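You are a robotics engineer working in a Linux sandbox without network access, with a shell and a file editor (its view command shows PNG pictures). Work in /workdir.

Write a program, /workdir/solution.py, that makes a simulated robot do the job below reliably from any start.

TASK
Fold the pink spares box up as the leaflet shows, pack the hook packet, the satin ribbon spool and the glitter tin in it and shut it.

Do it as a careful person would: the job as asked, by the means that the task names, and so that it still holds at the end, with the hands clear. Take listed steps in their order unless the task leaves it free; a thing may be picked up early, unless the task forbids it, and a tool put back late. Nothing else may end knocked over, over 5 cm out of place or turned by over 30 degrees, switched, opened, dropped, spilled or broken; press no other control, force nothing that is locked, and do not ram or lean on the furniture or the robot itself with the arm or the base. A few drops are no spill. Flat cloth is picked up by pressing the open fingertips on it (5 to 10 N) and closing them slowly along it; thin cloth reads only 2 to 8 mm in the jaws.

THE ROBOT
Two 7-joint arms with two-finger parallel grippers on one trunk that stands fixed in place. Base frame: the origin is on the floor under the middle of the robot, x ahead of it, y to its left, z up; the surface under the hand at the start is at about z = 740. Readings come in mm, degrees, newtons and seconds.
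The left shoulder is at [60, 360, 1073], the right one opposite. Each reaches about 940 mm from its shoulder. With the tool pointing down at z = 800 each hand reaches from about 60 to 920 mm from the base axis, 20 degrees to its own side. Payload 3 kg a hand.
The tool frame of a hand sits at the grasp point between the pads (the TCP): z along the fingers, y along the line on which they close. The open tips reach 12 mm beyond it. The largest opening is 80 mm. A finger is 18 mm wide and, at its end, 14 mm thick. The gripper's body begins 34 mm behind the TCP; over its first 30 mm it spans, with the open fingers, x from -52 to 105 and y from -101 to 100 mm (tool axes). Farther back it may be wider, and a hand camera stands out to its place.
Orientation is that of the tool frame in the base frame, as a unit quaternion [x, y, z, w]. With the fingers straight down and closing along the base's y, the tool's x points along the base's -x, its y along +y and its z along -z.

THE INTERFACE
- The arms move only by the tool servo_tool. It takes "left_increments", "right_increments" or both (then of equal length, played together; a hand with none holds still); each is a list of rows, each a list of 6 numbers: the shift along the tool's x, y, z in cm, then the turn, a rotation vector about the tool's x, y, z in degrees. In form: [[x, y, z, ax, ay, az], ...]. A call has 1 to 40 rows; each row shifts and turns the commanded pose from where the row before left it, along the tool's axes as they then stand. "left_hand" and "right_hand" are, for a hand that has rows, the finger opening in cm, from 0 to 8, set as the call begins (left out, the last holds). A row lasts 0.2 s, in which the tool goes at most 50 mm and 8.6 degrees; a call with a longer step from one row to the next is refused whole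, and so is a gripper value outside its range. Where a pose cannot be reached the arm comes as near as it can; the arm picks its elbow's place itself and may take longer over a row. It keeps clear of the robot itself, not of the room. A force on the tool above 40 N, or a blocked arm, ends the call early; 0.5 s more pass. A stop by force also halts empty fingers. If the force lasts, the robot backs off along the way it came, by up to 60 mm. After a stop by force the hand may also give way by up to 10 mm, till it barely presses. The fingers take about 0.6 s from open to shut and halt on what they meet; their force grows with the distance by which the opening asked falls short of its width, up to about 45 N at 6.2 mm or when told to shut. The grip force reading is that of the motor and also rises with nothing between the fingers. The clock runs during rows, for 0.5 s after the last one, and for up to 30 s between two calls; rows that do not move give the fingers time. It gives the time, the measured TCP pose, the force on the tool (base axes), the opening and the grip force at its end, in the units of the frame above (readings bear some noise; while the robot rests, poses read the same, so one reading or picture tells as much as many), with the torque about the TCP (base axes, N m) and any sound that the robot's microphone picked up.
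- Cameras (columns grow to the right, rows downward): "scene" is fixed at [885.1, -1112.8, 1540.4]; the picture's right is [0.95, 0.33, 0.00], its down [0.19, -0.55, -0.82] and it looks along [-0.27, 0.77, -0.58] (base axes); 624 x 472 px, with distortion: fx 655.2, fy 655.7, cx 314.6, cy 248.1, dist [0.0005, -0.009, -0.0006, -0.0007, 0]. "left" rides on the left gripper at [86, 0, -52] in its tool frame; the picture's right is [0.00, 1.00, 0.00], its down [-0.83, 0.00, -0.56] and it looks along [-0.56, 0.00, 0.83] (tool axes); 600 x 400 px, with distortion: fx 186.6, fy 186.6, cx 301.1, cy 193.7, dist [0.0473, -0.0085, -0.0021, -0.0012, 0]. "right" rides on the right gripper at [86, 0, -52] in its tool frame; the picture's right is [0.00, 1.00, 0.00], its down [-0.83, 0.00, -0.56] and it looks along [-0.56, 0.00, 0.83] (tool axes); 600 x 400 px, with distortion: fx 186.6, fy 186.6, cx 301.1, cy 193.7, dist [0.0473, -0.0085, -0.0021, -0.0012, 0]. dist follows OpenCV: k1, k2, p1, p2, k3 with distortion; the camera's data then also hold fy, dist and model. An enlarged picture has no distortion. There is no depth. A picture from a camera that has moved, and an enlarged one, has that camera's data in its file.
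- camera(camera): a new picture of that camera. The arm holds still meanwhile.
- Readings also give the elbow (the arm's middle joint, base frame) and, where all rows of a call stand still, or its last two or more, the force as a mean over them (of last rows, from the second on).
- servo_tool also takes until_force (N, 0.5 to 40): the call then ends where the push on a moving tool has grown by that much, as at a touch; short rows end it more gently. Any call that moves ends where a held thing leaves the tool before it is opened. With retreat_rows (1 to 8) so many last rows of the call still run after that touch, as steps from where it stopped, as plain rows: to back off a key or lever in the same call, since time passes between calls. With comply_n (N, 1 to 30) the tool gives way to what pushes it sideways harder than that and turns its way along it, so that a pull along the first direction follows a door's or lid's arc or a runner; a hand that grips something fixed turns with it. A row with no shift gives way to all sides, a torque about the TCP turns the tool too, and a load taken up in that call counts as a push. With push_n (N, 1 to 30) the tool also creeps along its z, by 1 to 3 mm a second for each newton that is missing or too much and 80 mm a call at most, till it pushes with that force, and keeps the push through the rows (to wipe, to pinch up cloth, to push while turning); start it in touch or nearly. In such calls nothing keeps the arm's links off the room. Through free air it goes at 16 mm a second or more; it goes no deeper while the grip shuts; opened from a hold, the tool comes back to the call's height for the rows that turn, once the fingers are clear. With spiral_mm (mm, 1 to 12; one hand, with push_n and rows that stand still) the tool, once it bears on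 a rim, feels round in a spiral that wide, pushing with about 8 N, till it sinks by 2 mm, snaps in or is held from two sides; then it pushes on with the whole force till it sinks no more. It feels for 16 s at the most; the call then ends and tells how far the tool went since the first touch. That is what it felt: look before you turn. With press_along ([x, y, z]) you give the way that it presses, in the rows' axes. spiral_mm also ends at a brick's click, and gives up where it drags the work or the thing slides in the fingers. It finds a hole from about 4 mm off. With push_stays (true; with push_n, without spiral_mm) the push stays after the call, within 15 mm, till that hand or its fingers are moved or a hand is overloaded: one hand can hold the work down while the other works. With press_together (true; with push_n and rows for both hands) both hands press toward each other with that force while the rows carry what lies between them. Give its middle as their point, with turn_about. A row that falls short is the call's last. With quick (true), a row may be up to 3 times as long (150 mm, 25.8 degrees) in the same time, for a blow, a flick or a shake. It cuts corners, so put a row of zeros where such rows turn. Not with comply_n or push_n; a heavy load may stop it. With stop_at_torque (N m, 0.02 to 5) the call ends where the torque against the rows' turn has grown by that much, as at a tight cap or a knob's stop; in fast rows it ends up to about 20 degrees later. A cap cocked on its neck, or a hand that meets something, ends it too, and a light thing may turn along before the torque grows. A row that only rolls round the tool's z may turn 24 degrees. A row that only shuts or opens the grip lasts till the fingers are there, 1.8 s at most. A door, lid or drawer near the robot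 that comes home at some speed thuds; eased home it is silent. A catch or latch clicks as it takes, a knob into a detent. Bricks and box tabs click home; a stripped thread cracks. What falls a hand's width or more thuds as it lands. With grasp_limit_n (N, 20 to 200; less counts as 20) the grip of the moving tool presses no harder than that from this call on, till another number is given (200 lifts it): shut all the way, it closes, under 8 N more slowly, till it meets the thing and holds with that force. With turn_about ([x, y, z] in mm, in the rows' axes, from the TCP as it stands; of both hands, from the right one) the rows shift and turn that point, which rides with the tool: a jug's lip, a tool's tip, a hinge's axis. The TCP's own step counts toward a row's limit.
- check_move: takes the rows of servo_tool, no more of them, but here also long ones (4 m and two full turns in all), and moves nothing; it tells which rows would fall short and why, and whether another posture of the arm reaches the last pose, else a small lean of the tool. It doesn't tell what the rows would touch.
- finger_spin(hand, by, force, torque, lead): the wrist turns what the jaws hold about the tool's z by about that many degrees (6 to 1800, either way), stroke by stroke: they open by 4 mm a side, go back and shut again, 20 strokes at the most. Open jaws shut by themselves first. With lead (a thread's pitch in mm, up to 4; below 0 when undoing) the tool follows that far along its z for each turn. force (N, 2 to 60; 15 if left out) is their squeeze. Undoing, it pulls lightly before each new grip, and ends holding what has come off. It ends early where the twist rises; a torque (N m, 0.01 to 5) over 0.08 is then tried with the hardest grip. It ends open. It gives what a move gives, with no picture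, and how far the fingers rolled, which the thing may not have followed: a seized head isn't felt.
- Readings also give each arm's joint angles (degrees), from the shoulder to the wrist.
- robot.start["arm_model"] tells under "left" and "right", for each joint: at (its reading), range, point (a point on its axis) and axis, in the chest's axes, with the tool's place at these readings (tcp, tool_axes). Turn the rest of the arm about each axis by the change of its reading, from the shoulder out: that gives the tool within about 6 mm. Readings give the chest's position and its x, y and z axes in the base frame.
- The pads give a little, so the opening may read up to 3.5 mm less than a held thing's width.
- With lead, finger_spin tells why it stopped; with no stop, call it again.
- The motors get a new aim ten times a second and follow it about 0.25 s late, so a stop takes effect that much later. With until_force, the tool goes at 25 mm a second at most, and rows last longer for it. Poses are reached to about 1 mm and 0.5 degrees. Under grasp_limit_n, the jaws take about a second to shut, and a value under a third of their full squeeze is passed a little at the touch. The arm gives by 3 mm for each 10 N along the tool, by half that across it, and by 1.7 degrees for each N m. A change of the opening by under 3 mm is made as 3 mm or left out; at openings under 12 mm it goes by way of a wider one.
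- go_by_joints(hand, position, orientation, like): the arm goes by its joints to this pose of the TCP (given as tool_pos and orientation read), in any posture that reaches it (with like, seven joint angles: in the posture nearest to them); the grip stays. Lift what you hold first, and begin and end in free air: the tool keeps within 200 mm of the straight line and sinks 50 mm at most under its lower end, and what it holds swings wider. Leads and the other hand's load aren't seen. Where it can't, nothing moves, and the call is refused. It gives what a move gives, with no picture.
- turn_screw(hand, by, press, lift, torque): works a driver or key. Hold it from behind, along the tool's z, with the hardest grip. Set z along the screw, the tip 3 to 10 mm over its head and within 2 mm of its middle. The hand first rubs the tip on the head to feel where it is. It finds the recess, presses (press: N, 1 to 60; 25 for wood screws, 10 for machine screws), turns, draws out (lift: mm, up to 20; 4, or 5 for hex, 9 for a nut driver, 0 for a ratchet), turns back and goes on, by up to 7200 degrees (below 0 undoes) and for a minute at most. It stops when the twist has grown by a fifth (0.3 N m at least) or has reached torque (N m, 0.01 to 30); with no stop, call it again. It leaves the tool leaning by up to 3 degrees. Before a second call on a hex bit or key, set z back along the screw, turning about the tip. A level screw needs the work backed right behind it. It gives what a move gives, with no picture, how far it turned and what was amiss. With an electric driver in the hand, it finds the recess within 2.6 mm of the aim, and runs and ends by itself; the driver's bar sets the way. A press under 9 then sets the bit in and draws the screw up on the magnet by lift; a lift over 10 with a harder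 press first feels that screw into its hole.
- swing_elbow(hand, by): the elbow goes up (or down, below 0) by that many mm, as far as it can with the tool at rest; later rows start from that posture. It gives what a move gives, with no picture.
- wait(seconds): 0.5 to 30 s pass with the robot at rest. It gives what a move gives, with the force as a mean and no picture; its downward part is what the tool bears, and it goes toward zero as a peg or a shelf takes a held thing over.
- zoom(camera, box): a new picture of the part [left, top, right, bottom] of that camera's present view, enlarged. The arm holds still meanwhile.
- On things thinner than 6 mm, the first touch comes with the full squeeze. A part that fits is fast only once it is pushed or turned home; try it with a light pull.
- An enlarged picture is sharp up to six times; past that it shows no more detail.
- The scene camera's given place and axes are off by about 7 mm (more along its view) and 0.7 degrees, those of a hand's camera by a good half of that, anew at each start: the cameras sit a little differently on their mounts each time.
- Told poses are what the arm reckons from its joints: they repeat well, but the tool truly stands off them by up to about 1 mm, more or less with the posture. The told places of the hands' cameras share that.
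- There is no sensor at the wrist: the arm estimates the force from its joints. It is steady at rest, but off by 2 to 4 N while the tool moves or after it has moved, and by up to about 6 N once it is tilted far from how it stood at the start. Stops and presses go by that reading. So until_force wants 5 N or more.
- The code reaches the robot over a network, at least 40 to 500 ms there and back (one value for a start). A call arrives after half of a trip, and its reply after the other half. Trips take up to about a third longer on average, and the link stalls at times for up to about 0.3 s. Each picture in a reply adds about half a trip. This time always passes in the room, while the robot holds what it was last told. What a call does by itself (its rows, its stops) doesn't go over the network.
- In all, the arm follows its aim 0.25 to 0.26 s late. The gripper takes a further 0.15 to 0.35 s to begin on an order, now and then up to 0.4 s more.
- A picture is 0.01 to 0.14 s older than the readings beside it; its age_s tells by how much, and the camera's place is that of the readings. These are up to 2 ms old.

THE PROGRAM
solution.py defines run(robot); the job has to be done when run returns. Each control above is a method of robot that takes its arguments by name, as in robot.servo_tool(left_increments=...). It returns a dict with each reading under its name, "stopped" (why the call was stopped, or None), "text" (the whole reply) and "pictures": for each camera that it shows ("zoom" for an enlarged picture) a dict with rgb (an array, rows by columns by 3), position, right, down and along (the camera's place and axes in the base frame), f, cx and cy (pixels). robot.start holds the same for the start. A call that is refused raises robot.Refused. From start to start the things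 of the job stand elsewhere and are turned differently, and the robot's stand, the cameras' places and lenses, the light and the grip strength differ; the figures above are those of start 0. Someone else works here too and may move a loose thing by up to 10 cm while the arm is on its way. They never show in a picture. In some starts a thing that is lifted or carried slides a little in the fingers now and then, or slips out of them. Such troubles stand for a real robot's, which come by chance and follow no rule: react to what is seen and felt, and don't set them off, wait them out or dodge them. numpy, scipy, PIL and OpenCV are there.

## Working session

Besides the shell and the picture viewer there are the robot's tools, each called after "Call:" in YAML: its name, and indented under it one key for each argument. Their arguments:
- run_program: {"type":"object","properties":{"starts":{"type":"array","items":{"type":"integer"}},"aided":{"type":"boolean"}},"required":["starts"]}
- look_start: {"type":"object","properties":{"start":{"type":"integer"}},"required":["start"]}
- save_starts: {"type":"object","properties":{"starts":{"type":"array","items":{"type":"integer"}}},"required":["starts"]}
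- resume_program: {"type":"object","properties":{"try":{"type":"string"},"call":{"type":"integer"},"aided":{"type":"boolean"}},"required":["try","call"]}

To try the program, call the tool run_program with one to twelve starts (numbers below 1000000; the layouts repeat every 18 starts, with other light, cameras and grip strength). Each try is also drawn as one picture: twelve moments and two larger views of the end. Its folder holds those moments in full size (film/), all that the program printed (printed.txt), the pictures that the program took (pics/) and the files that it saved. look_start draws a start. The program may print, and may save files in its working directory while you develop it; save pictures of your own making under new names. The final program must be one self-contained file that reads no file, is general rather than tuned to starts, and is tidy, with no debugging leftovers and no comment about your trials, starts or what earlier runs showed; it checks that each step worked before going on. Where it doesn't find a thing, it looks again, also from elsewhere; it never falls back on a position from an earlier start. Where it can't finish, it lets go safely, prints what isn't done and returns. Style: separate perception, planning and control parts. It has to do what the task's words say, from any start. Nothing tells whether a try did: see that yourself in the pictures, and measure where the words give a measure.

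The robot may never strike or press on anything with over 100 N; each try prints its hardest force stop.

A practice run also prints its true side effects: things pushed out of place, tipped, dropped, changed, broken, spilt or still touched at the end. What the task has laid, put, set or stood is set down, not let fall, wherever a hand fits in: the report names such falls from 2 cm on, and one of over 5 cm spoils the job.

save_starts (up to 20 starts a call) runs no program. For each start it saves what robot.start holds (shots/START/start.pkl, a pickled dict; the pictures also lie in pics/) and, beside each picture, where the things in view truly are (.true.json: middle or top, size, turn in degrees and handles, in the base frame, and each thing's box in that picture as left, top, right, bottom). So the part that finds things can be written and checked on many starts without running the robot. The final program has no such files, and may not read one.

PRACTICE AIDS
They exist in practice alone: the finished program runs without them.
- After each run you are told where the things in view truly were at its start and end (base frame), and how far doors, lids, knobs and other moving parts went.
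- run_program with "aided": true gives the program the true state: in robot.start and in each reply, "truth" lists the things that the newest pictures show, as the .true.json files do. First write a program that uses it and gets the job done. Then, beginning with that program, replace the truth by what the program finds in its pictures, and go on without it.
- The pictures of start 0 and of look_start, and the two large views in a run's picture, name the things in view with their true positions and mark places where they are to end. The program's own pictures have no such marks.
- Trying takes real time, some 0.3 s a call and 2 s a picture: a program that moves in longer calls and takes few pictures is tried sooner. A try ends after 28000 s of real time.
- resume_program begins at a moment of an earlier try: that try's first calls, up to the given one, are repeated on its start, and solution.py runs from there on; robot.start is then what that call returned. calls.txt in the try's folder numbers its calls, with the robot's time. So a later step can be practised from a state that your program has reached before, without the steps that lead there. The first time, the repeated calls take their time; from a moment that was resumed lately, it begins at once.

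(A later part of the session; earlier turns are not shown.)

```bash
cd /workdir; cat src/b_see.py
```

```text
# ======================================================================== perception: pictures

def ramp(value, low, high):
    return np.clip((value - low) / (high - low), 0, 1)


def sample(image, pixels):
    """Values of an image at a table of pixel positions; zero outside it."""
    pixels = pixels.astype(np.float32)
    return cv2.remap(image.astype(np.float32), pixels[..., 0], pixels[..., 1], cv2.INTER_LINEAR)


class View:
    """A picture freed of distortion, with the camera that took it and the parts that the robot does not hide."""

    def __init__(self, picture, mount, robot_balls):
        self.mount = mount          # how the camera is off its told place: shift and turn in its own axes
        self.told = vec(*picture['position']), np.column_stack([unit(picture[k]) for k in ('right', 'down', 'along')])
        self.K = np.array([[picture['f'], 0, picture['cx']], [0, picture.get('fy', picture['f']), picture['cy']], [0, 0, 1]])
        self.size = picture['rgb'].shape[1::-1]
        maps = cv2.initUndistortRectifyMap(self.K, np.array(picture.get('dist', np.zeros(5))), None, self.K, self.size, cv2.CV_32FC1)
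        self.rgb = cv2.remap(picture['rgb'].astype(np.float32), *maps, cv2.INTER_CUBIC, borderMode=cv2.BORDER_REPLICATE)
        inside = (maps[0] > 1) & (maps[0] < self.size[0] - 2) & (maps[1] > 1) & (maps[1] < self.size[1] - 2)
        self.clear = inside & ~self.hidden_by(*robot_balls)
        self.warm, self.blue, self.light = self.tints()
        self.pink = ramp(self.warm, 0.11, 0.2) * ramp(self.blue + 0.75 * self.warm, 0, 0.04) * ramp(self.warm - 2 * self.blue, -0.12, -0.04)

    def tints(self):
        """Red against green, blue against both, and brightness: logarithms that are zero for the grey of the table."""
        r, g, b = cv2.split(np.log(cv2.GaussianBlur(self.rgb, (0, 0), 0.7).clip(0) + 10))
        tints = np.array([r - g, b - (r + g) / 2, (r + g + b) / 3])
        rays = self.rays(np.mgrid[:self.size[0], :self.size[1]].T.astype(float))
        grey = self.clear & (np.hypot(tints[0], tints[1] + 0.05) < 0.15) & (tints[2] > 4.2) & (rays[..., 2] < -0.55 * np.linalg.norm(rays, axis=-1))
        return tints - (np.median(tints[:, grey], 1) if grey.sum() > 500 else vec(0, -0.05, 5))[:, None, None]

    def camera(self, mount=None):
        mount = self.mount if mount is None else mount
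        position, axes = self.told
        return position + axes @ mount[:3], axes @ cv2.Rodrigues(np.radians(mount[3:]))[0]

    def project(self, points, mount=None):
        position, axes = self.camera(mount)
        local = (points - position) @ axes @ self.K.T
        return local[..., :2] / np.maximum(local[..., 2:], 1e-3)

    def rays(self, pixels):
        return np.concatenate([pixels, np.ones_like(pixels[..., :1])], -1) @ np.linalg.inv(self.K).T @ self.camera()[1].T

    def on_level(self, pixels, z):
        position, rays = self.camera()[0], self.rays(pixels)
        return position + rays * ((z - position[2]) / rays[..., 2])[..., None]

    def level_to_pixels(self, z):
        """The homography from (x, y) at a height to the picture."""
        position, axes = self.camera()
        return self.K @ axes.T @ np.column_stack([X, Y, z * Z - position])

    def hidden_by(self, centres, radii):
        rays = self.rays(np.mgrid[1.5:self.size[0]:4, 1.5:self.size[1]:4].T)
        rays /= np.linalg.norm(rays, axis=-1, keepdims=True)
        toward = centres - self.camera()[0]
        distance = np.linalg.norm(toward, axis=1)
        apart = distance > radii + 14
        cosine = np.sqrt(1 - (radii[apart] / distance[apart]) ** 2)
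        hidden = (rays @ (toward[apart] / distance[apart, None]).T > cosine).any(-1)
        return cv2.resize(cv2.dilate(hidden.astype(np.uint8), np.ones((3, 3))), self.size, interpolation=cv2.INTER_NEAREST) > 0

    def fill(self, image, corners, value):
        """Paints a flat convex polygon, cut off just ahead of the camera."""
        position, axes = self.camera()
        depth = (corners - position) @ axes[:, 2] - 8
        kept = []
        for a, b, da, db in zip(corners, np.roll(corners, -1, 0), depth, np.roll(depth, -1)):
            kept += [a] * int(da > 0) + ([a + (b - a) * da / (da - db)] if da * db < 0 else [])
        if len(kept) > 2:
            cv2.fillConvexPoly(image, np.round(self.project(np.array(kept)) * 16).astype(np.int32), value, shift=4)


class Plan:
    """A top view of a square piece of a level."""

    def __init__(self, middle, half, cell):
        self.corner, self.cell, self.count = middle[:2] - half, cell, int(2 * half / cell) + 1

    def warp(self, view, image, z):
        to_level = np.array([[self.cell, 0, self.corner[0]], [0, self.cell, self.corner[1]], [0, 0, 1]])
        homography = view.level_to_pixels(z) @ to_level
        ahead = np.mgrid[:self.count, :self.count].T @ homography[2, :2] + homography[2, 2] > 1
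        top = cv2.warpPerspective(image.astype(np.float32), homography, (self.count,) * 2, flags=cv2.INTER_LINEAR | cv2.WARP_INVERSE_MAP)
        return (top.T * ahead.T).T

    def place(self, column, row):
        return self.corner + self.cell * vec(column, row)


# ======================================================================== perception: the box

Edges = namedtuple('Edges', 'names points pixels normals')      # points as on the flat blank, and where they are seen


def world_frames(box):
    return {name: (box.R @ R, box.to_world(t)) for name, (R, t) in panel_frames(box.angles).items()}


def facing(view, frame):
    """The offset from a panel's middle plane to the face that the camera sees."""
    R, t = frame
    return CARD / 2 * Z * np.sign((view.camera()[0] - t) @ R[:, 2] - CARD / 2)


def draw(view, box):
    """The box as the camera would see it: each panel's number, and 0 beside it."""
    labels = np.zeros(view.size[::-1], np.uint8)
    frames = world_frames(box)
    corners = {name: (PANELS[name].outline + facing(view, frames[name])) @ R.T + t for name, (R, t) in frames.items()}
    for name in sorted(corners, key=lambda name: corners[name][:, 2].mean()):
        view.fill(labels, corners[name], list(PANELS).index(name) + 1)
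    return labels


def find_edges(view, box, reach):
    """Pairs points of the box's outline with the nearest border of pink in the picture."""
    labels, frames = draw(view, box), world_frames(box)
    names, points, placed, beyond = [], [], [], []
    for name, (R, t) in frames.items():
        flat = EDGE_SAMPLES[name][0] + facing(view, frames[name])
        names += [name] * len(flat)
        points.append(flat)
        placed.append(flat @ R.T + t)
        beyond.append(np.stack([EDGE_SAMPLES[name][1] @ R.T, np.cross(EDGE_SAMPLES[name][1], Z) @ R.T], 1))
    names, points, placed, beyond = np.array(names), np.concatenate(points), np.concatenate(placed), np.concatenate(beyond)
    pixels = view.project(placed)
    outward, along = (view.project(placed + 0.5 * beyond[:, i]) - pixels for i in (0, 1))
    normals = along[:, ::-1] * (1, -1) / (np.linalg.norm(along, axis=1, keepdims=True) + 1e-9)
    normals *= np.sign((normals * outward).sum(1))[:, None]

    def across(image, offsets):
        return sample(image, pixels[:, None] + offsets[:, None] * normals[:, None])

    on_outline = (across(labels > 0, vec(-2.5, -4)).min(1) > 0.9) & (across(labels > 0, vec(2.5, 4, 6)).max(1) < 0.1)
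    offsets = np.arange(-reach - 4, reach + 4.1, 0.5)
    red, pink, clear = (across(image, offsets) for image in (view.warm, view.pink, view.clear))
    fall = red[:, 6:-10] - red[:, 10:-6]
    border = (pink[:, 2:-14] > 0.6) & (pink[:, :-16] > 0.6) & (pink[:, 14:-2] < 0.45) & (pink[:, 16:] < 0.45) & (clear[:, :-16] * clear[:, 16:] > 0.99)
    best = np.argmax(fall * border / (1 + (offsets[8:-8] / reach) ** 2), 1)
    rows = np.arange(len(best))
    window = np.clip(best[:, None] + np.arange(-4, 5), 0, fall.shape[1] - 1)
    weight = np.maximum(fall[rows[:, None], window] - 0.4 * fall[rows, best, None], 1e-6)
    shift = (weight * offsets[8:-8][window]).sum(1) / weight.sum(1)
    found = on_outline & border[rows, best]
    return Edges(names[found], points[found], (pixels + shift[:, None] * normals)[found], normals[found])


def fit_box(views, box, loose=(), calibrate=False, reaches=(10, 5, 3)):
    """Fits the box's place, its loose creases and, if asked, the cameras' mounts to pictures."""
    mounts = list({id(view.mount): view.mount for view in views}.values()) if calibrate else []
    guess = np.concatenate([box.origin, [box.yaw], [box.angles.get(name, 0) for name in loose], *[0 * m for m in mounts]])
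    spread = np.concatenate([[25, 25, 0.02, 8], [6] * len(loose), *[[5, 5, 6, 0.6, 0.6, 0.6]] * len(mounts)])
    values = np.concatenate([guess[:4 + len(loose)], *mounts])

    def unpack(values):
        fitted = Box(*values[:2], values[3], {**box.angles, **dict(zip(loose, values[4:]))}, values[2])
        return fitted, {id(mount): m for mount, m in zip(mounts, values[4 + len(loose):].reshape(-1, 6))}

    def misses(values, matches):
        fitted, offsets = unpack(values)
        frames, errors = world_frames(fitted), []
        for view, edges in zip(views, matches):
            placed = np.empty_like(edges.points)
            for name in set(edges.names):
                placed[edges.names == name] = edges.points[edges.names == name] @ frames[name][0].T + frames[name][1]
            errors.append(((view.project(placed, offsets.get(id(view.mount))) - edges.pixels) * edges.normals).sum(1))
        return np.concatenate(errors)

    for reach in reaches:
        matches = [find_edges(view, unpack(values)[0], reach) for view in views]
        for _ in range(3):
            error = misses(values, matches)
            slopes = np.array([misses(values + 0.05 * step, matches) - error for step in np.eye(len(values))]) / 0.05
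            weight = 0.2 / (1 + (error / (0.22 * reach)) ** 2)
            stiffness = (slopes * weight) @ slopes.T + np.diag(spread ** -2)
            values = values - np.linalg.solve(stiffness, (slopes * weight) @ error + (values - guess) / spread ** 2)
        for mount in mounts:
            mount[:] = unpack(values)[1][id(mount)]
    return unpack(values)[0], np.sqrt(np.diag(np.linalg.inv(stiffness)))[:4 + len(loose)], misses(values, matches)


def search_box(views, box, reach, turns):
    """The place of the box that explains the pink in the pictures best, from a search over the table."""
    cell, half = 4.0, 330
    plan, z = Plan(box.origin, reach + half, cell), box.origin[2] + CARD
    scores = np.zeros((len(turns), plan.count, plan.count))
    for view in views:
        eye = view.camera()[0]
        evidence = plan.warp(view, (2 * view.pink - 1) * view.clear, z)
        for i, turn in enumerate(turns):
            shape = np.zeros((2 * int(half / cell) + 1,) * 2, np.uint8)
            for name, (R, t) in world_frames(Box(*box.origin[:2], box.yaw + turn, box.angles, box.origin[2])).items():
                corners = PANELS[name].outline @ R.T + t
                cast = eye + (corners - eye) * ((eye[2] - z) / np.maximum(eye[2] - corners[:, 2:], 30))
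                cv2.fillConvexPoly(shape, np.round((cast - box.origin)[:, :2] / cell + int(half / cell)).astype(np.int32), 1)
            scores[i] += cv2.filter2D(evidence, -1, 2.0 * shape - cv2.dilate(shape, np.ones((9, 9))), borderType=cv2.BORDER_CONSTANT)
    edge = int(half / cell)
    scores = scores[:, edge:-edge, edge:-edge]
    i, row, column = np.unravel_index(scores.argmax(), scores.shape)
    return Box(*plan.place(column + edge, row + edge), box.yaw + turns[i], box.angles, box.origin[2])


def mismatch(view, box):
    """The share of the box's picture that is not pink, or of its surroundings that is."""
    shape = (draw(view, box) > 0).astype(np.uint8)
    near = (cv2.dilate(shape, np.ones((21, 21))) > 0) & view.clear
    return np.abs(shape - view.pink)[near].sum() / max(near.sum(), 1) if near.sum() > 2000 else 1.0


def misfit(views, box):
    return np.mean([mismatch(view, box) for view in views])


def follow_box(views, box, creases):
    """The box as the pictures show it, starting from how it is expected to be."""
    box = fit_box(views, box, reaches=(8, 4))[0]
    for name in creases[:1]:
        box = min((box.changed({name: angle}) for angle in [box.angles[name], *range(0, 120, 4)]), key=lambda box: misfit(views, box))
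    if misfit(views, box) > 0.09:
        moved = fit_box(views, search_box(views, box, 130, np.arange(-40, 41, 5.0)))[0]
        box = min(box, moved, key=lambda box: misfit(views, box))
    return fit_box(views, box, creases, reaches=(4, 3))[0]
```

```bash
cd /workdir; cat src/b_world.py
```

```text
# ======================================================================== perception: the room

def stereo_points(views):
    """Points of the room on which the first picture and the others of the same camera agree."""
    first, (position, axes) = views[0], views[0].camera()
    detail = [np.log(cv2.GaussianBlur(view.rgb, (0, 0), 0.8).clip(0) + 25) for view in views]
    nearness = np.linspace(1 / 1600, 1 / 150, 130)
    costs = np.empty((len(nearness),) + first.clear.shape, np.float32)
    for i, near in enumerate(nearness):
        total, count = 0, 0
        for view, image in zip(views[1:], detail[1:]):
            there, turned = view.camera()
            homography = view.K @ turned.T @ (axes + near * np.outer(position - there, Z)) @ np.linalg.inv(first.K)
            both = cv2.warpPerspective(np.dstack([image, view.clear.astype(np.float32)]), homography, first.size,
                                       flags=cv2.INTER_LINEAR | cv2.WARP_INVERSE_MAP)
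            difference = cv2.transform(both[..., :3] - detail[0], np.full((1, 3), 1 / 3))
            mean = cv2.blur(difference, (5, 5))
            seen = cv2.erode(both[..., 3], np.ones((5, 5))) > 0.99
            total, count = total + seen * (cv2.blur(difference ** 2, (5, 5)) - 0.9 * mean ** 2), count + seen
        costs[i] = np.where(count >= 2, total / np.maximum(count, 1), 1)
    best = costs.argmin(0).clip(1, len(nearness) - 2)
    before, least, after = (np.take_along_axis(costs, best[None] + k, 0)[0] for k in (-1, 0, 1))
    rival = np.where(np.abs(np.arange(len(nearness))[:, None, None] - best) > 4, costs, 1).min(0)
    sure = (rival > 3 * least + 4e-4) & (np.maximum(before, after) < 1) & (costs[0] < 1) & (cv2.erode(first.clear.astype(np.uint8), np.ones((5, 5))) > 0)
    step = best + 0.5 * (before - after) / np.maximum(before + after - 2 * least, 1e-9)
    rows, columns = np.nonzero(sure)
    depth = 1 / np.interp(step[sure], np.arange(len(nearness)), nearness)
    return position + first.rays(np.column_stack([columns, rows]).astype(float)) * depth[:, None]


def confirmed(clouds):
    """The points of each cloud that lie close to several points of the others."""
    kept = []
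    for i, cloud in enumerate(clouds):
        others = cKDTree(np.concatenate(clouds[:i] + clouds[i + 1:]))
        kept.append(cloud[others.query(cloud, k=[4], distance_upper_bound=7)[0][:, 0] < 7])
    return np.concatenate(kept)


def find_leaflet(points):
    """The leaflet on its stand and the wall at its back, from the largest sloping plane among the points."""
    points = points[(points[:, 2] > TABLE_Z + 12) & (points[:, 2] < TABLE_Z + 300) & (np.abs(points[:, :2] - (700, 0)) < 700).all(1)]
    high = points[points[:, 2] > TABLE_Z + 100]
    if len(high) < 200:
        return []
    trios = high[np.random.default_rng(0).integers(len(high), size=(400, 3))]
    normals = np.cross(trios[:, 1] - trios[:, 0], trios[:, 2] - trios[:, 0])
    normals /= np.linalg.norm(normals, axis=1, keepdims=True) + 1e-9
    support = (np.abs(points[::8] @ normals.T - (trios[:, 0] * normals).sum(1)) < 6).sum(0) * (np.abs(np.abs(normals[:, 2]) - 0.45) < 0.25)
    middle, normal = trios[support.argmax(), 0], normals[support.argmax()]
    for _ in range(3):
        sheet = points[np.abs((points - middle) @ normal) < 8]
        sheet = sheet[np.linalg.norm(sheet - np.median(sheet, 0), axis=1) < 400]
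        middle, normal = sheet.mean(0), np.linalg.eigh(np.cov(sheet.T))[1][:, 0]
    normal = normal * np.sign(normal[2])
    along = unit(np.cross(Z, normal))
    up = np.cross(normal, along)
    low, high = np.percentile((sheet - middle) @ along, (0.3, 99.7))
    width = max(high - low, 2 * LEAFLET[0] - (high - low))
    foot = middle + along * (low + high) / 2 + up * (TABLE_Z - middle[2]) / up[2]
    level = np.column_stack([along, np.cross(Z, along), Z])
    return [Block(foot + up * LEAFLET[1] / 2, np.column_stack([along, up, normal]), (width, LEAFLET[1], 6)),
            Block(foot + up * LEAFLET[1] + level @ vec(0, 204, 0), level, (3000, 400, 2000))]


def furnish(points, box, things):
    """The room as the points show it."""
    height, fixtures = points[:, 2] - TABLE_Z, find_leaflet(points)
    apart = distance_to_card(box.from_world(points) * (1, 1, 0), box.angles) > 12
    near = apart & (np.abs(points[:, :2] - (700, 0)) < 600).all(1)
    standing = near & (height > 9) & (height < 150)
    for known in fixtures + list(things.values()):
        standing &= known.distance(points) > 16
    level = np.concatenate([points[near & (np.abs(height) < 6)], box.to_world(PANELS['base'].outline * 1.2)])
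    room = Room(fixtures + [Clutter(points[standing])], cv2.boxPoints(cv2.minAreaRect(level[:, :2].astype(np.float32))))
    room.things = things
    return room


# ======================================================================== perception: the things

def colour_of(view, name):
    """How well each pixel matches the colour of a thing; the tin is only a little bluer than the table."""
    if name == TIN:
        grey = ramp(np.abs(view.warm + 0.015), 0.085, 0.055) * ramp(view.blue, 0.17, 0.13) * ramp(view.light, -0.85, -0.65)
        return np.clip(view.blue / 0.06, -0.5, 1.2) * grey
    if name == SPOOL:
        match = ramp(view.blue, 0.13, 0.24) * ramp(view.warm, 0, 0.06)
    else:
        match = ramp(view.warm, -0.12, -0.26) * ramp(view.blue, 0, 0.06)
    return np.maximum(match, ndimage.binary_fill_holes(match > 0.5) & (match <= 0.5))


def find_thing(views, name, middle, half, cell, free):
    """The likeliest place of a thing on the level of a point and around it, and how good the match is (0 to 1)."""
    plan, z = Plan(middle, half + 48, cell), middle[2]
    spots = np.concatenate([plan.corner + cell * np.mgrid[:plan.count, :plan.count].T, np.full((plan.count, plan.count, 1), z)], -1)
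    total, weights = 0, 1e-3
    for view in views:
        levels = [z + THING_HEIGHT] + [z] * (name != TIN)
        colour, clear = (np.min([plan.warp(view, image, level) for level in levels], 0) for image in (colour_of(view, name), view.clear))
        weight = clear * (300 / np.linalg.norm(spots - view.camera()[0], axis=-1)) ** 3
        total, weights = total + weight * colour, weights + weight
    evidence = (total / weights).astype(np.float32)
    yaws = np.arange(0, 180, 3.0) if name == PACKET else [0.0]
    around = cell * (np.mgrid[:2 * int(48 / cell) + 1, :2 * int(48 / cell) + 1].T - int(48 / cell))
    scores = []
    for yaw in yaws:
        beyond = Thing(name, np.zeros(3), yaw).beyond_outline(around)
        inside = ramp(beyond, cell / 2, -cell / 2)
        ring = ramp(beyond, 12, 8) - inside
        scores.append(cv2.filter2D(evidence, -1, inside / inside.sum() - ring / ring.sum(), borderType=cv2.BORDER_CONSTANT))
    scores = np.array(scores) * (free(spots) & (np.abs(spots - middle).max(-1) <= half))
    i, row, column = np.unravel_index(scores.argmax(), scores.shape)
    return Thing(name, spots[row, column], yaws[i]), scores.max()
```

```bash
cd /workdir; cat src/e_job.py
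```

```text
# ======================================================================== control: looking

WORKSPACE = vec(660, 0, TABLE_Z)
GOOD_FIT, GOOD_MATCH = 0.09, 0.45


class Eyes:
    """Takes pictures with the hands' cameras and keeps what they tell of the box and the room."""

    def __init__(self, robot, hands, planner):
        self.robot, self.hands, self.planner = robot, hands, planner
        self.mounts = {hand: np.zeros(6) for hand in HANDS}
        self.box = None

    def view(self, hand):
        reply = self.hands.note(self.robot.camera(camera=hand))
        return View(reply['pictures'][hand], self.mounts[hand], self.planner.bulk(self.hands.reading))

    def stereo(self, hand):
        """Four views from places close to where the hand is."""
        p, R = self.hands.aim[hand]
        inward, views = self.planner.arms[hand].inward * Y, [self.view(hand)]
        for shift in (-45 * X, 45 * (inward - X), 45 * inward + 25 * Z):
            self.hands.servo(hand, [(p + shift, R)])
            views.append(self.view(hand))
        return views

    def view_from_above(self, hand, target, angle, height, lean=0):
        """A view of a point of the box's frame in a list, which is empty if the hand cannot get there."""
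        choice = self.planner.alone(self.box, view_ways(target, angle + vec(0, 25, -25, 60, -60), height, lean), (hand,))
        return [self.view(hand)] if choice.cost < FORBIDDEN and self.hands.bring(choice, self.box) else []

    def survey(self):
        """Finds the blank, the room and the things, and sets the cameras right by the blank's outline."""
        sets = [self.stereo(hand) for hand in HANDS]
        views = sets[0] + sets[1]
        box = search_box(views[::2], Box(*WORKSPACE[:2], 0), 420, np.arange(0, 360, 5.0))
        self.box = fit_box(views, box, calibrate=True, reaches=(12, 8, 4, 3))[0]
        if np.median([mismatch(view, self.box) for view in views]) > GOOD_FIT:
            return False
        self.map_room(sets, views)
        for hand, (angle, height, lean) in itertools.product(HANDS, ((180, 170, 0), (270, 160, 20), (0, 190, 0), (90, 190, 15))):
            views += [view for view in self.view_from_above(hand, 20 * Y, angle, height, lean) if mismatch(view, self.box) < GOOD_FIT]
        self.box = fit_box(views, self.box, calibrate=True, reaches=(5, 3, 2.5))[0]
        self.map_room(sets, views)
        return True

    def map_room(self, sets, views):
        points = confirmed([stereo_points(group[k:] + group[:k]) for group in sets for k in (0, 2)])
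        self.planner.room = furnish(points, self.box, {})
        found = {name: find_thing(views, name, WORKSPACE, 420, 3.0, self.open_table) for name in SHAPES}
        self.planner.room = furnish(points, self.box, {name: thing for name, (thing, match) in found.items() if match > GOOD_MATCH})

    def open_table(self, spots):
        """Where a thing could lie."""
        room = self.planner.room
        return np.all([room.on_table(spots) > -60] + [block.distance(spots) > 10 for block in room.fixtures if isinstance(block, Block)], 0)

    def track(self, hands, creases=()):
        """Looks at the box: where it stands now, and how the given creases have come out."""
        views = [self.view(hand) for hand in hands]
        self.box = follow_box(views, self.box, creases)
        for name, thing in self.planner.room.things.items():
            seen, match = find_thing(views, name, thing.foot, 110, 3.0, self.open_table)
            if match > GOOD_MATCH + 0.1 and not seen.near(thing):
                self.planner.room.things[name] = seen
        return views

    def spot(self, views, name, middle, half):
        """Looks for a thing around a point of the table and enters it in the room."""
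        thing, match = find_thing(views, name, middle, half, 3.0, self.open_table)
        if match > GOOD_MATCH:
            self.planner.room.things[name] = find_thing(views, name, thing.foot, 6, 1.0, self.open_table)[0]
        return match > GOOD_MATCH

    def search(self, name):
        """Looks for a thing from above one place of the table after another."""
        for place, hand in itertools.product(((620, 0), (620, -250), (620, 250), (450, -100)), HANDS):
            views = self.view_from_above(hand, self.box.from_world(vec(*place, TABLE_Z)), 180 - self.box.yaw, 260)
            if views and self.spot(views, name, WORKSPACE, 420):
                return
        raise Unfinished(f'the {name} is nowhere to be seen')

    def in_box(self, views, name):
        """The thing, in the box's frame, if it is seen lying in the box."""
        def inside(spots):
            return (np.abs(self.box.from_world(spots)[..., :2] - (0, 1.5)) < (70, 43)).all(-1)

        thing, match = find_thing(views, name, self.box.origin + CARD * Z, 90, 2.0, inside)
        return Thing(name, self.box.from_world(thing.foot), thing.yaw - self.box.yaw) if match > GOOD_MATCH - 0.1 else None


# ======================================================================== control: the job

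TRIES = 5


class Job:
    """Folds, packs and shuts the box. Each step is checked by looking, and made again if it has not come out."""

    def __init__(self, robot):
        self.planner = Planner(robot.start)
        self.hands = Hands(robot, self.planner)
        self.eyes = Eyes(robot, self.hands, self.planner)
        self.packed, self.layout = {}, 0
        self.to_do = ['fold the box', *[f'pack the {name}' for name in SHAPES], 'shut the box']

    @property
    def box(self):
        return self.eyes.box

    def run(self):
        if not any(self.eyes.survey() for _ in range(2)):
            raise Unfinished('the flat box is nowhere to be seen')
        for strokes in folding_steps():
            self.do(strokes)
        self.to_do.pop(0)
        for name in SHAPES:
            self.pack(name)
            self.to_do.pop(0)
        self.do(SHUT)
        self.to_do.pop(0)

    def withdraw(self):
        self.hands.let_go(self.box)
        if self.planner.room is not None:
            for hand in HANDS + HANDS[:1]:
                self.hands.park(hand, self.box)

    def do(self, strokes):
        """Makes a row of strokes, each time the first one that the box still needs."""
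        self.planner.failures.clear()
        for attempt in range(len(strokes) + TRIES + 1):
            rest = list(itertools.dropwhile(lambda stroke: stroke.done(self.box), strokes))
            if not rest:
                return
            if attempt < len(strokes) + TRIES:
                if attempt == 0 or self.planner.failures:
                    self.make_room(lambda box, limit: self.planner.strain(box, rest, limit))
                self.make(rest[0])
        raise Unfinished(f'could not {rest[0].what}')

    def make_room(self, strain):
        """Slides the box to a better place if the arms would be too cramped or stretched where it stands."""
        for _ in range(TRIES):
            move = self.planner.better_place(self.box, strain)
            if move is None:
                return
            shift, turn, choice = move
            self.hands.let_go(self.box)
            if self.approach(choice):
                self.follow(choice, self.box.changed(shift=shift, turn=turn))
                self.eyes.track([choice.hand])
                return

    def approach(self, choice):
        """Brings a hand to the start of its stroke and looks. Tells whether the box is still where the stroke was planned."""
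        planned = self.box
        if not self.hands.bring(choice, self.box):
            self.planner.failures.append(choice)
            return False
        self.eyes.track([choice.hand])
        return self.box.apart(planned) < 9

    def follow(self, choice, outcome):
        """Makes a stroke, and expects the box to come out in a certain way."""
        if self.hands.follow(choice.hand, self.box.changed(), choice.legs):
            self.eyes.box = outcome
            return True
        self.hands.back_off(choice.hand, 30 if any('grasp_limit_n' in leg.options for leg in choice.legs) else None)
        self.planner.failures.append(choice)
        return False

    def take_hold(self, stroke):
        """Has one hand hold the box down for a stroke."""
        for _ in range(TRIES):
            hold, present = self.planner.pair(self.box, stroke.ways(self.box.angles), stroke.holds, self.hands.holding).hold, self.hands.holding
            if hold is None:
                return False
            if present is not None and hold.legs is present.legs and hold.hand == present.hand:
                return True
            self.hands.let_go(self.box)
            if self.approach(hold):
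                if self.hands.hold(self.box, hold):
                    return True
                self.planner.failures.append(hold)
                self.hands.holding = None
                self.hands.back_off(hold.hand)
        return False

    def make(self, stroke):
        if not self.take_hold(stroke):
            self.hands.let_go(self.box)
            self.planner.failures.append(None)
            return
        holder = self.hands.holding.hand
        work = self.planner.beside(self.box, stroke.ways(self.box.angles), other(holder), self.hands.joints(holder))
        if work.cost < FORBIDDEN and self.approach(work):
            self.follow(work, self.box.changed(stroke.leaves))
            self.eyes.track(HANDS, list(stroke.leaves))
        if not stroke.done(self.box):
            self.planner.failures += [work, self.hands.holding]
            self.hands.let_go(self.box)

    def pack(self, name):
        self.hands.let_go(self.box)
        self.planner.failures.clear()
        for _ in range(2 * TRIES):
            if name not in self.planner.room.things:
                self.eyes.search(name)
            held = self.pick(name)
            if held:
                views = self.put(name, *held)
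                thing = self.eyes.in_box(views, name)
                if thing is None:
                    views += self.eyes.view_from_above(held[0], np.zeros(3), 270, 170)
                    thing = self.eyes.in_box(views, name)
                if thing is not None:
                    self.packed[name] = thing
                    return
                self.eyes.spot(views, name, WORKSPACE, 420)
        raise Unfinished(f'could not get the {name} into the box')

    def fetch(self, name):
        """Draws a thing to where it is easier to take. Tells whether there was a way to try that."""
        thing = self.planner.room.things[name]
        move = self.planner.better_spot(self.box, thing, self.packed, self.layout)
        if move is None:
            return False
        shift, drag = move
        if self.reach(name, drag) and self.follow(drag, self.box):
            del self.planner.room.things[name]
            self.eyes.spot([self.eyes.view(drag.hand)], name, thing.foot + shift, 130)
        return True

    def reach(self, name, choice):
        """Brings a hand over a thing and looks. Tells whether the thing is still where the stroke was planned."""
        things = self.planner.room.things
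        if not self.hands.bring(choice, self.box):
            self.planner.failures.append(choice)
            return False
        expected = things.pop(name)
        return self.eyes.spot([self.eyes.view(choice.hand)], name, expected.foot, 130) and things[name].near(expected)

    def pick(self, name):
        """Takes a thing up. Gives the hand, the grip and the places for it, or None if that has to be tried again."""
        things = self.planner.room.things
        self.make_room(lambda box, limit: self.planner.placing_strain(box, self.packed, [self.layout] if self.packed else [0, 1]))
        cost, grip, pick, slots = self.planner.transfer(self.box, things[name], self.packed, self.layout)
        if cost > 2 * COMFORTABLE and self.fetch(name):
            return None
        if cost >= FORBIDDEN:
            raise Unfinished(f'the {name} cannot be reached, or has no room in the box')
        if not self.reach(name, pick):
            return None
        pick = self.planner.alone(self.box, like(pick, pick_ways(self.box, things[name], grip)), (pick.hand,), but=name)
        if pick.cost >= FORBIDDEN or not self.follow(pick, self.box):
            return None
        if abs(self.hands.width(pick.hand) - SHAPES[name][grip.across]) > 6:
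            self.put_back(pick)
            return None
        del things[name]
        if name == PACKET:
            self.layout = grip.across
        return pick.hand, grip, slots

    def put_back(self, pick):
        """Lets go of whatever a poor grip has taken up, at the level of the table."""
        self.planner.failures.append(pick)
        self.hands.servo(pick.hand, [self.box.place(raised(pick.legs[2].keys[0], h)) for h in (25, 2)], until_force=10)
        self.hands.back_off(pick.hand, pick.legs[0].opening)

    def put(self, name, hand, grip, slots):
        """Carries a thing to the box and sets it down. Gives a view of the box after that."""
        for _ in range(TRIES):
            place = self.planner.alone(self.box, place_ways(self.box.angles, grip, slots), (hand,), states=[self.box.angles])
            planned = self.box
            arrived = self.hands.bring(place, self.box, pace=35)
            self.eyes.track([hand])
            if self.hands.width(hand) < SHAPES[name][grip.across] - 8:
                self.hands.back_off(hand, WIDE)
                break
            if arrived and self.box.apart(planned) < 9:
                self.hands.follow(hand, self.box, [place.legs[0]._replace(opening=None)] + place.legs[1:])
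                break
            self.planner.failures += [] if arrived else [place]
        return self.eyes.track([hand])


def run(robot):
    job = Job(robot)
    try:
        job.run()
    except (Unfinished, robot.Refused) as trouble:
        print(f'Stopped: {trouble}. Not done: {", ".join(job.to_do)}.')
    job.withdraw()
```

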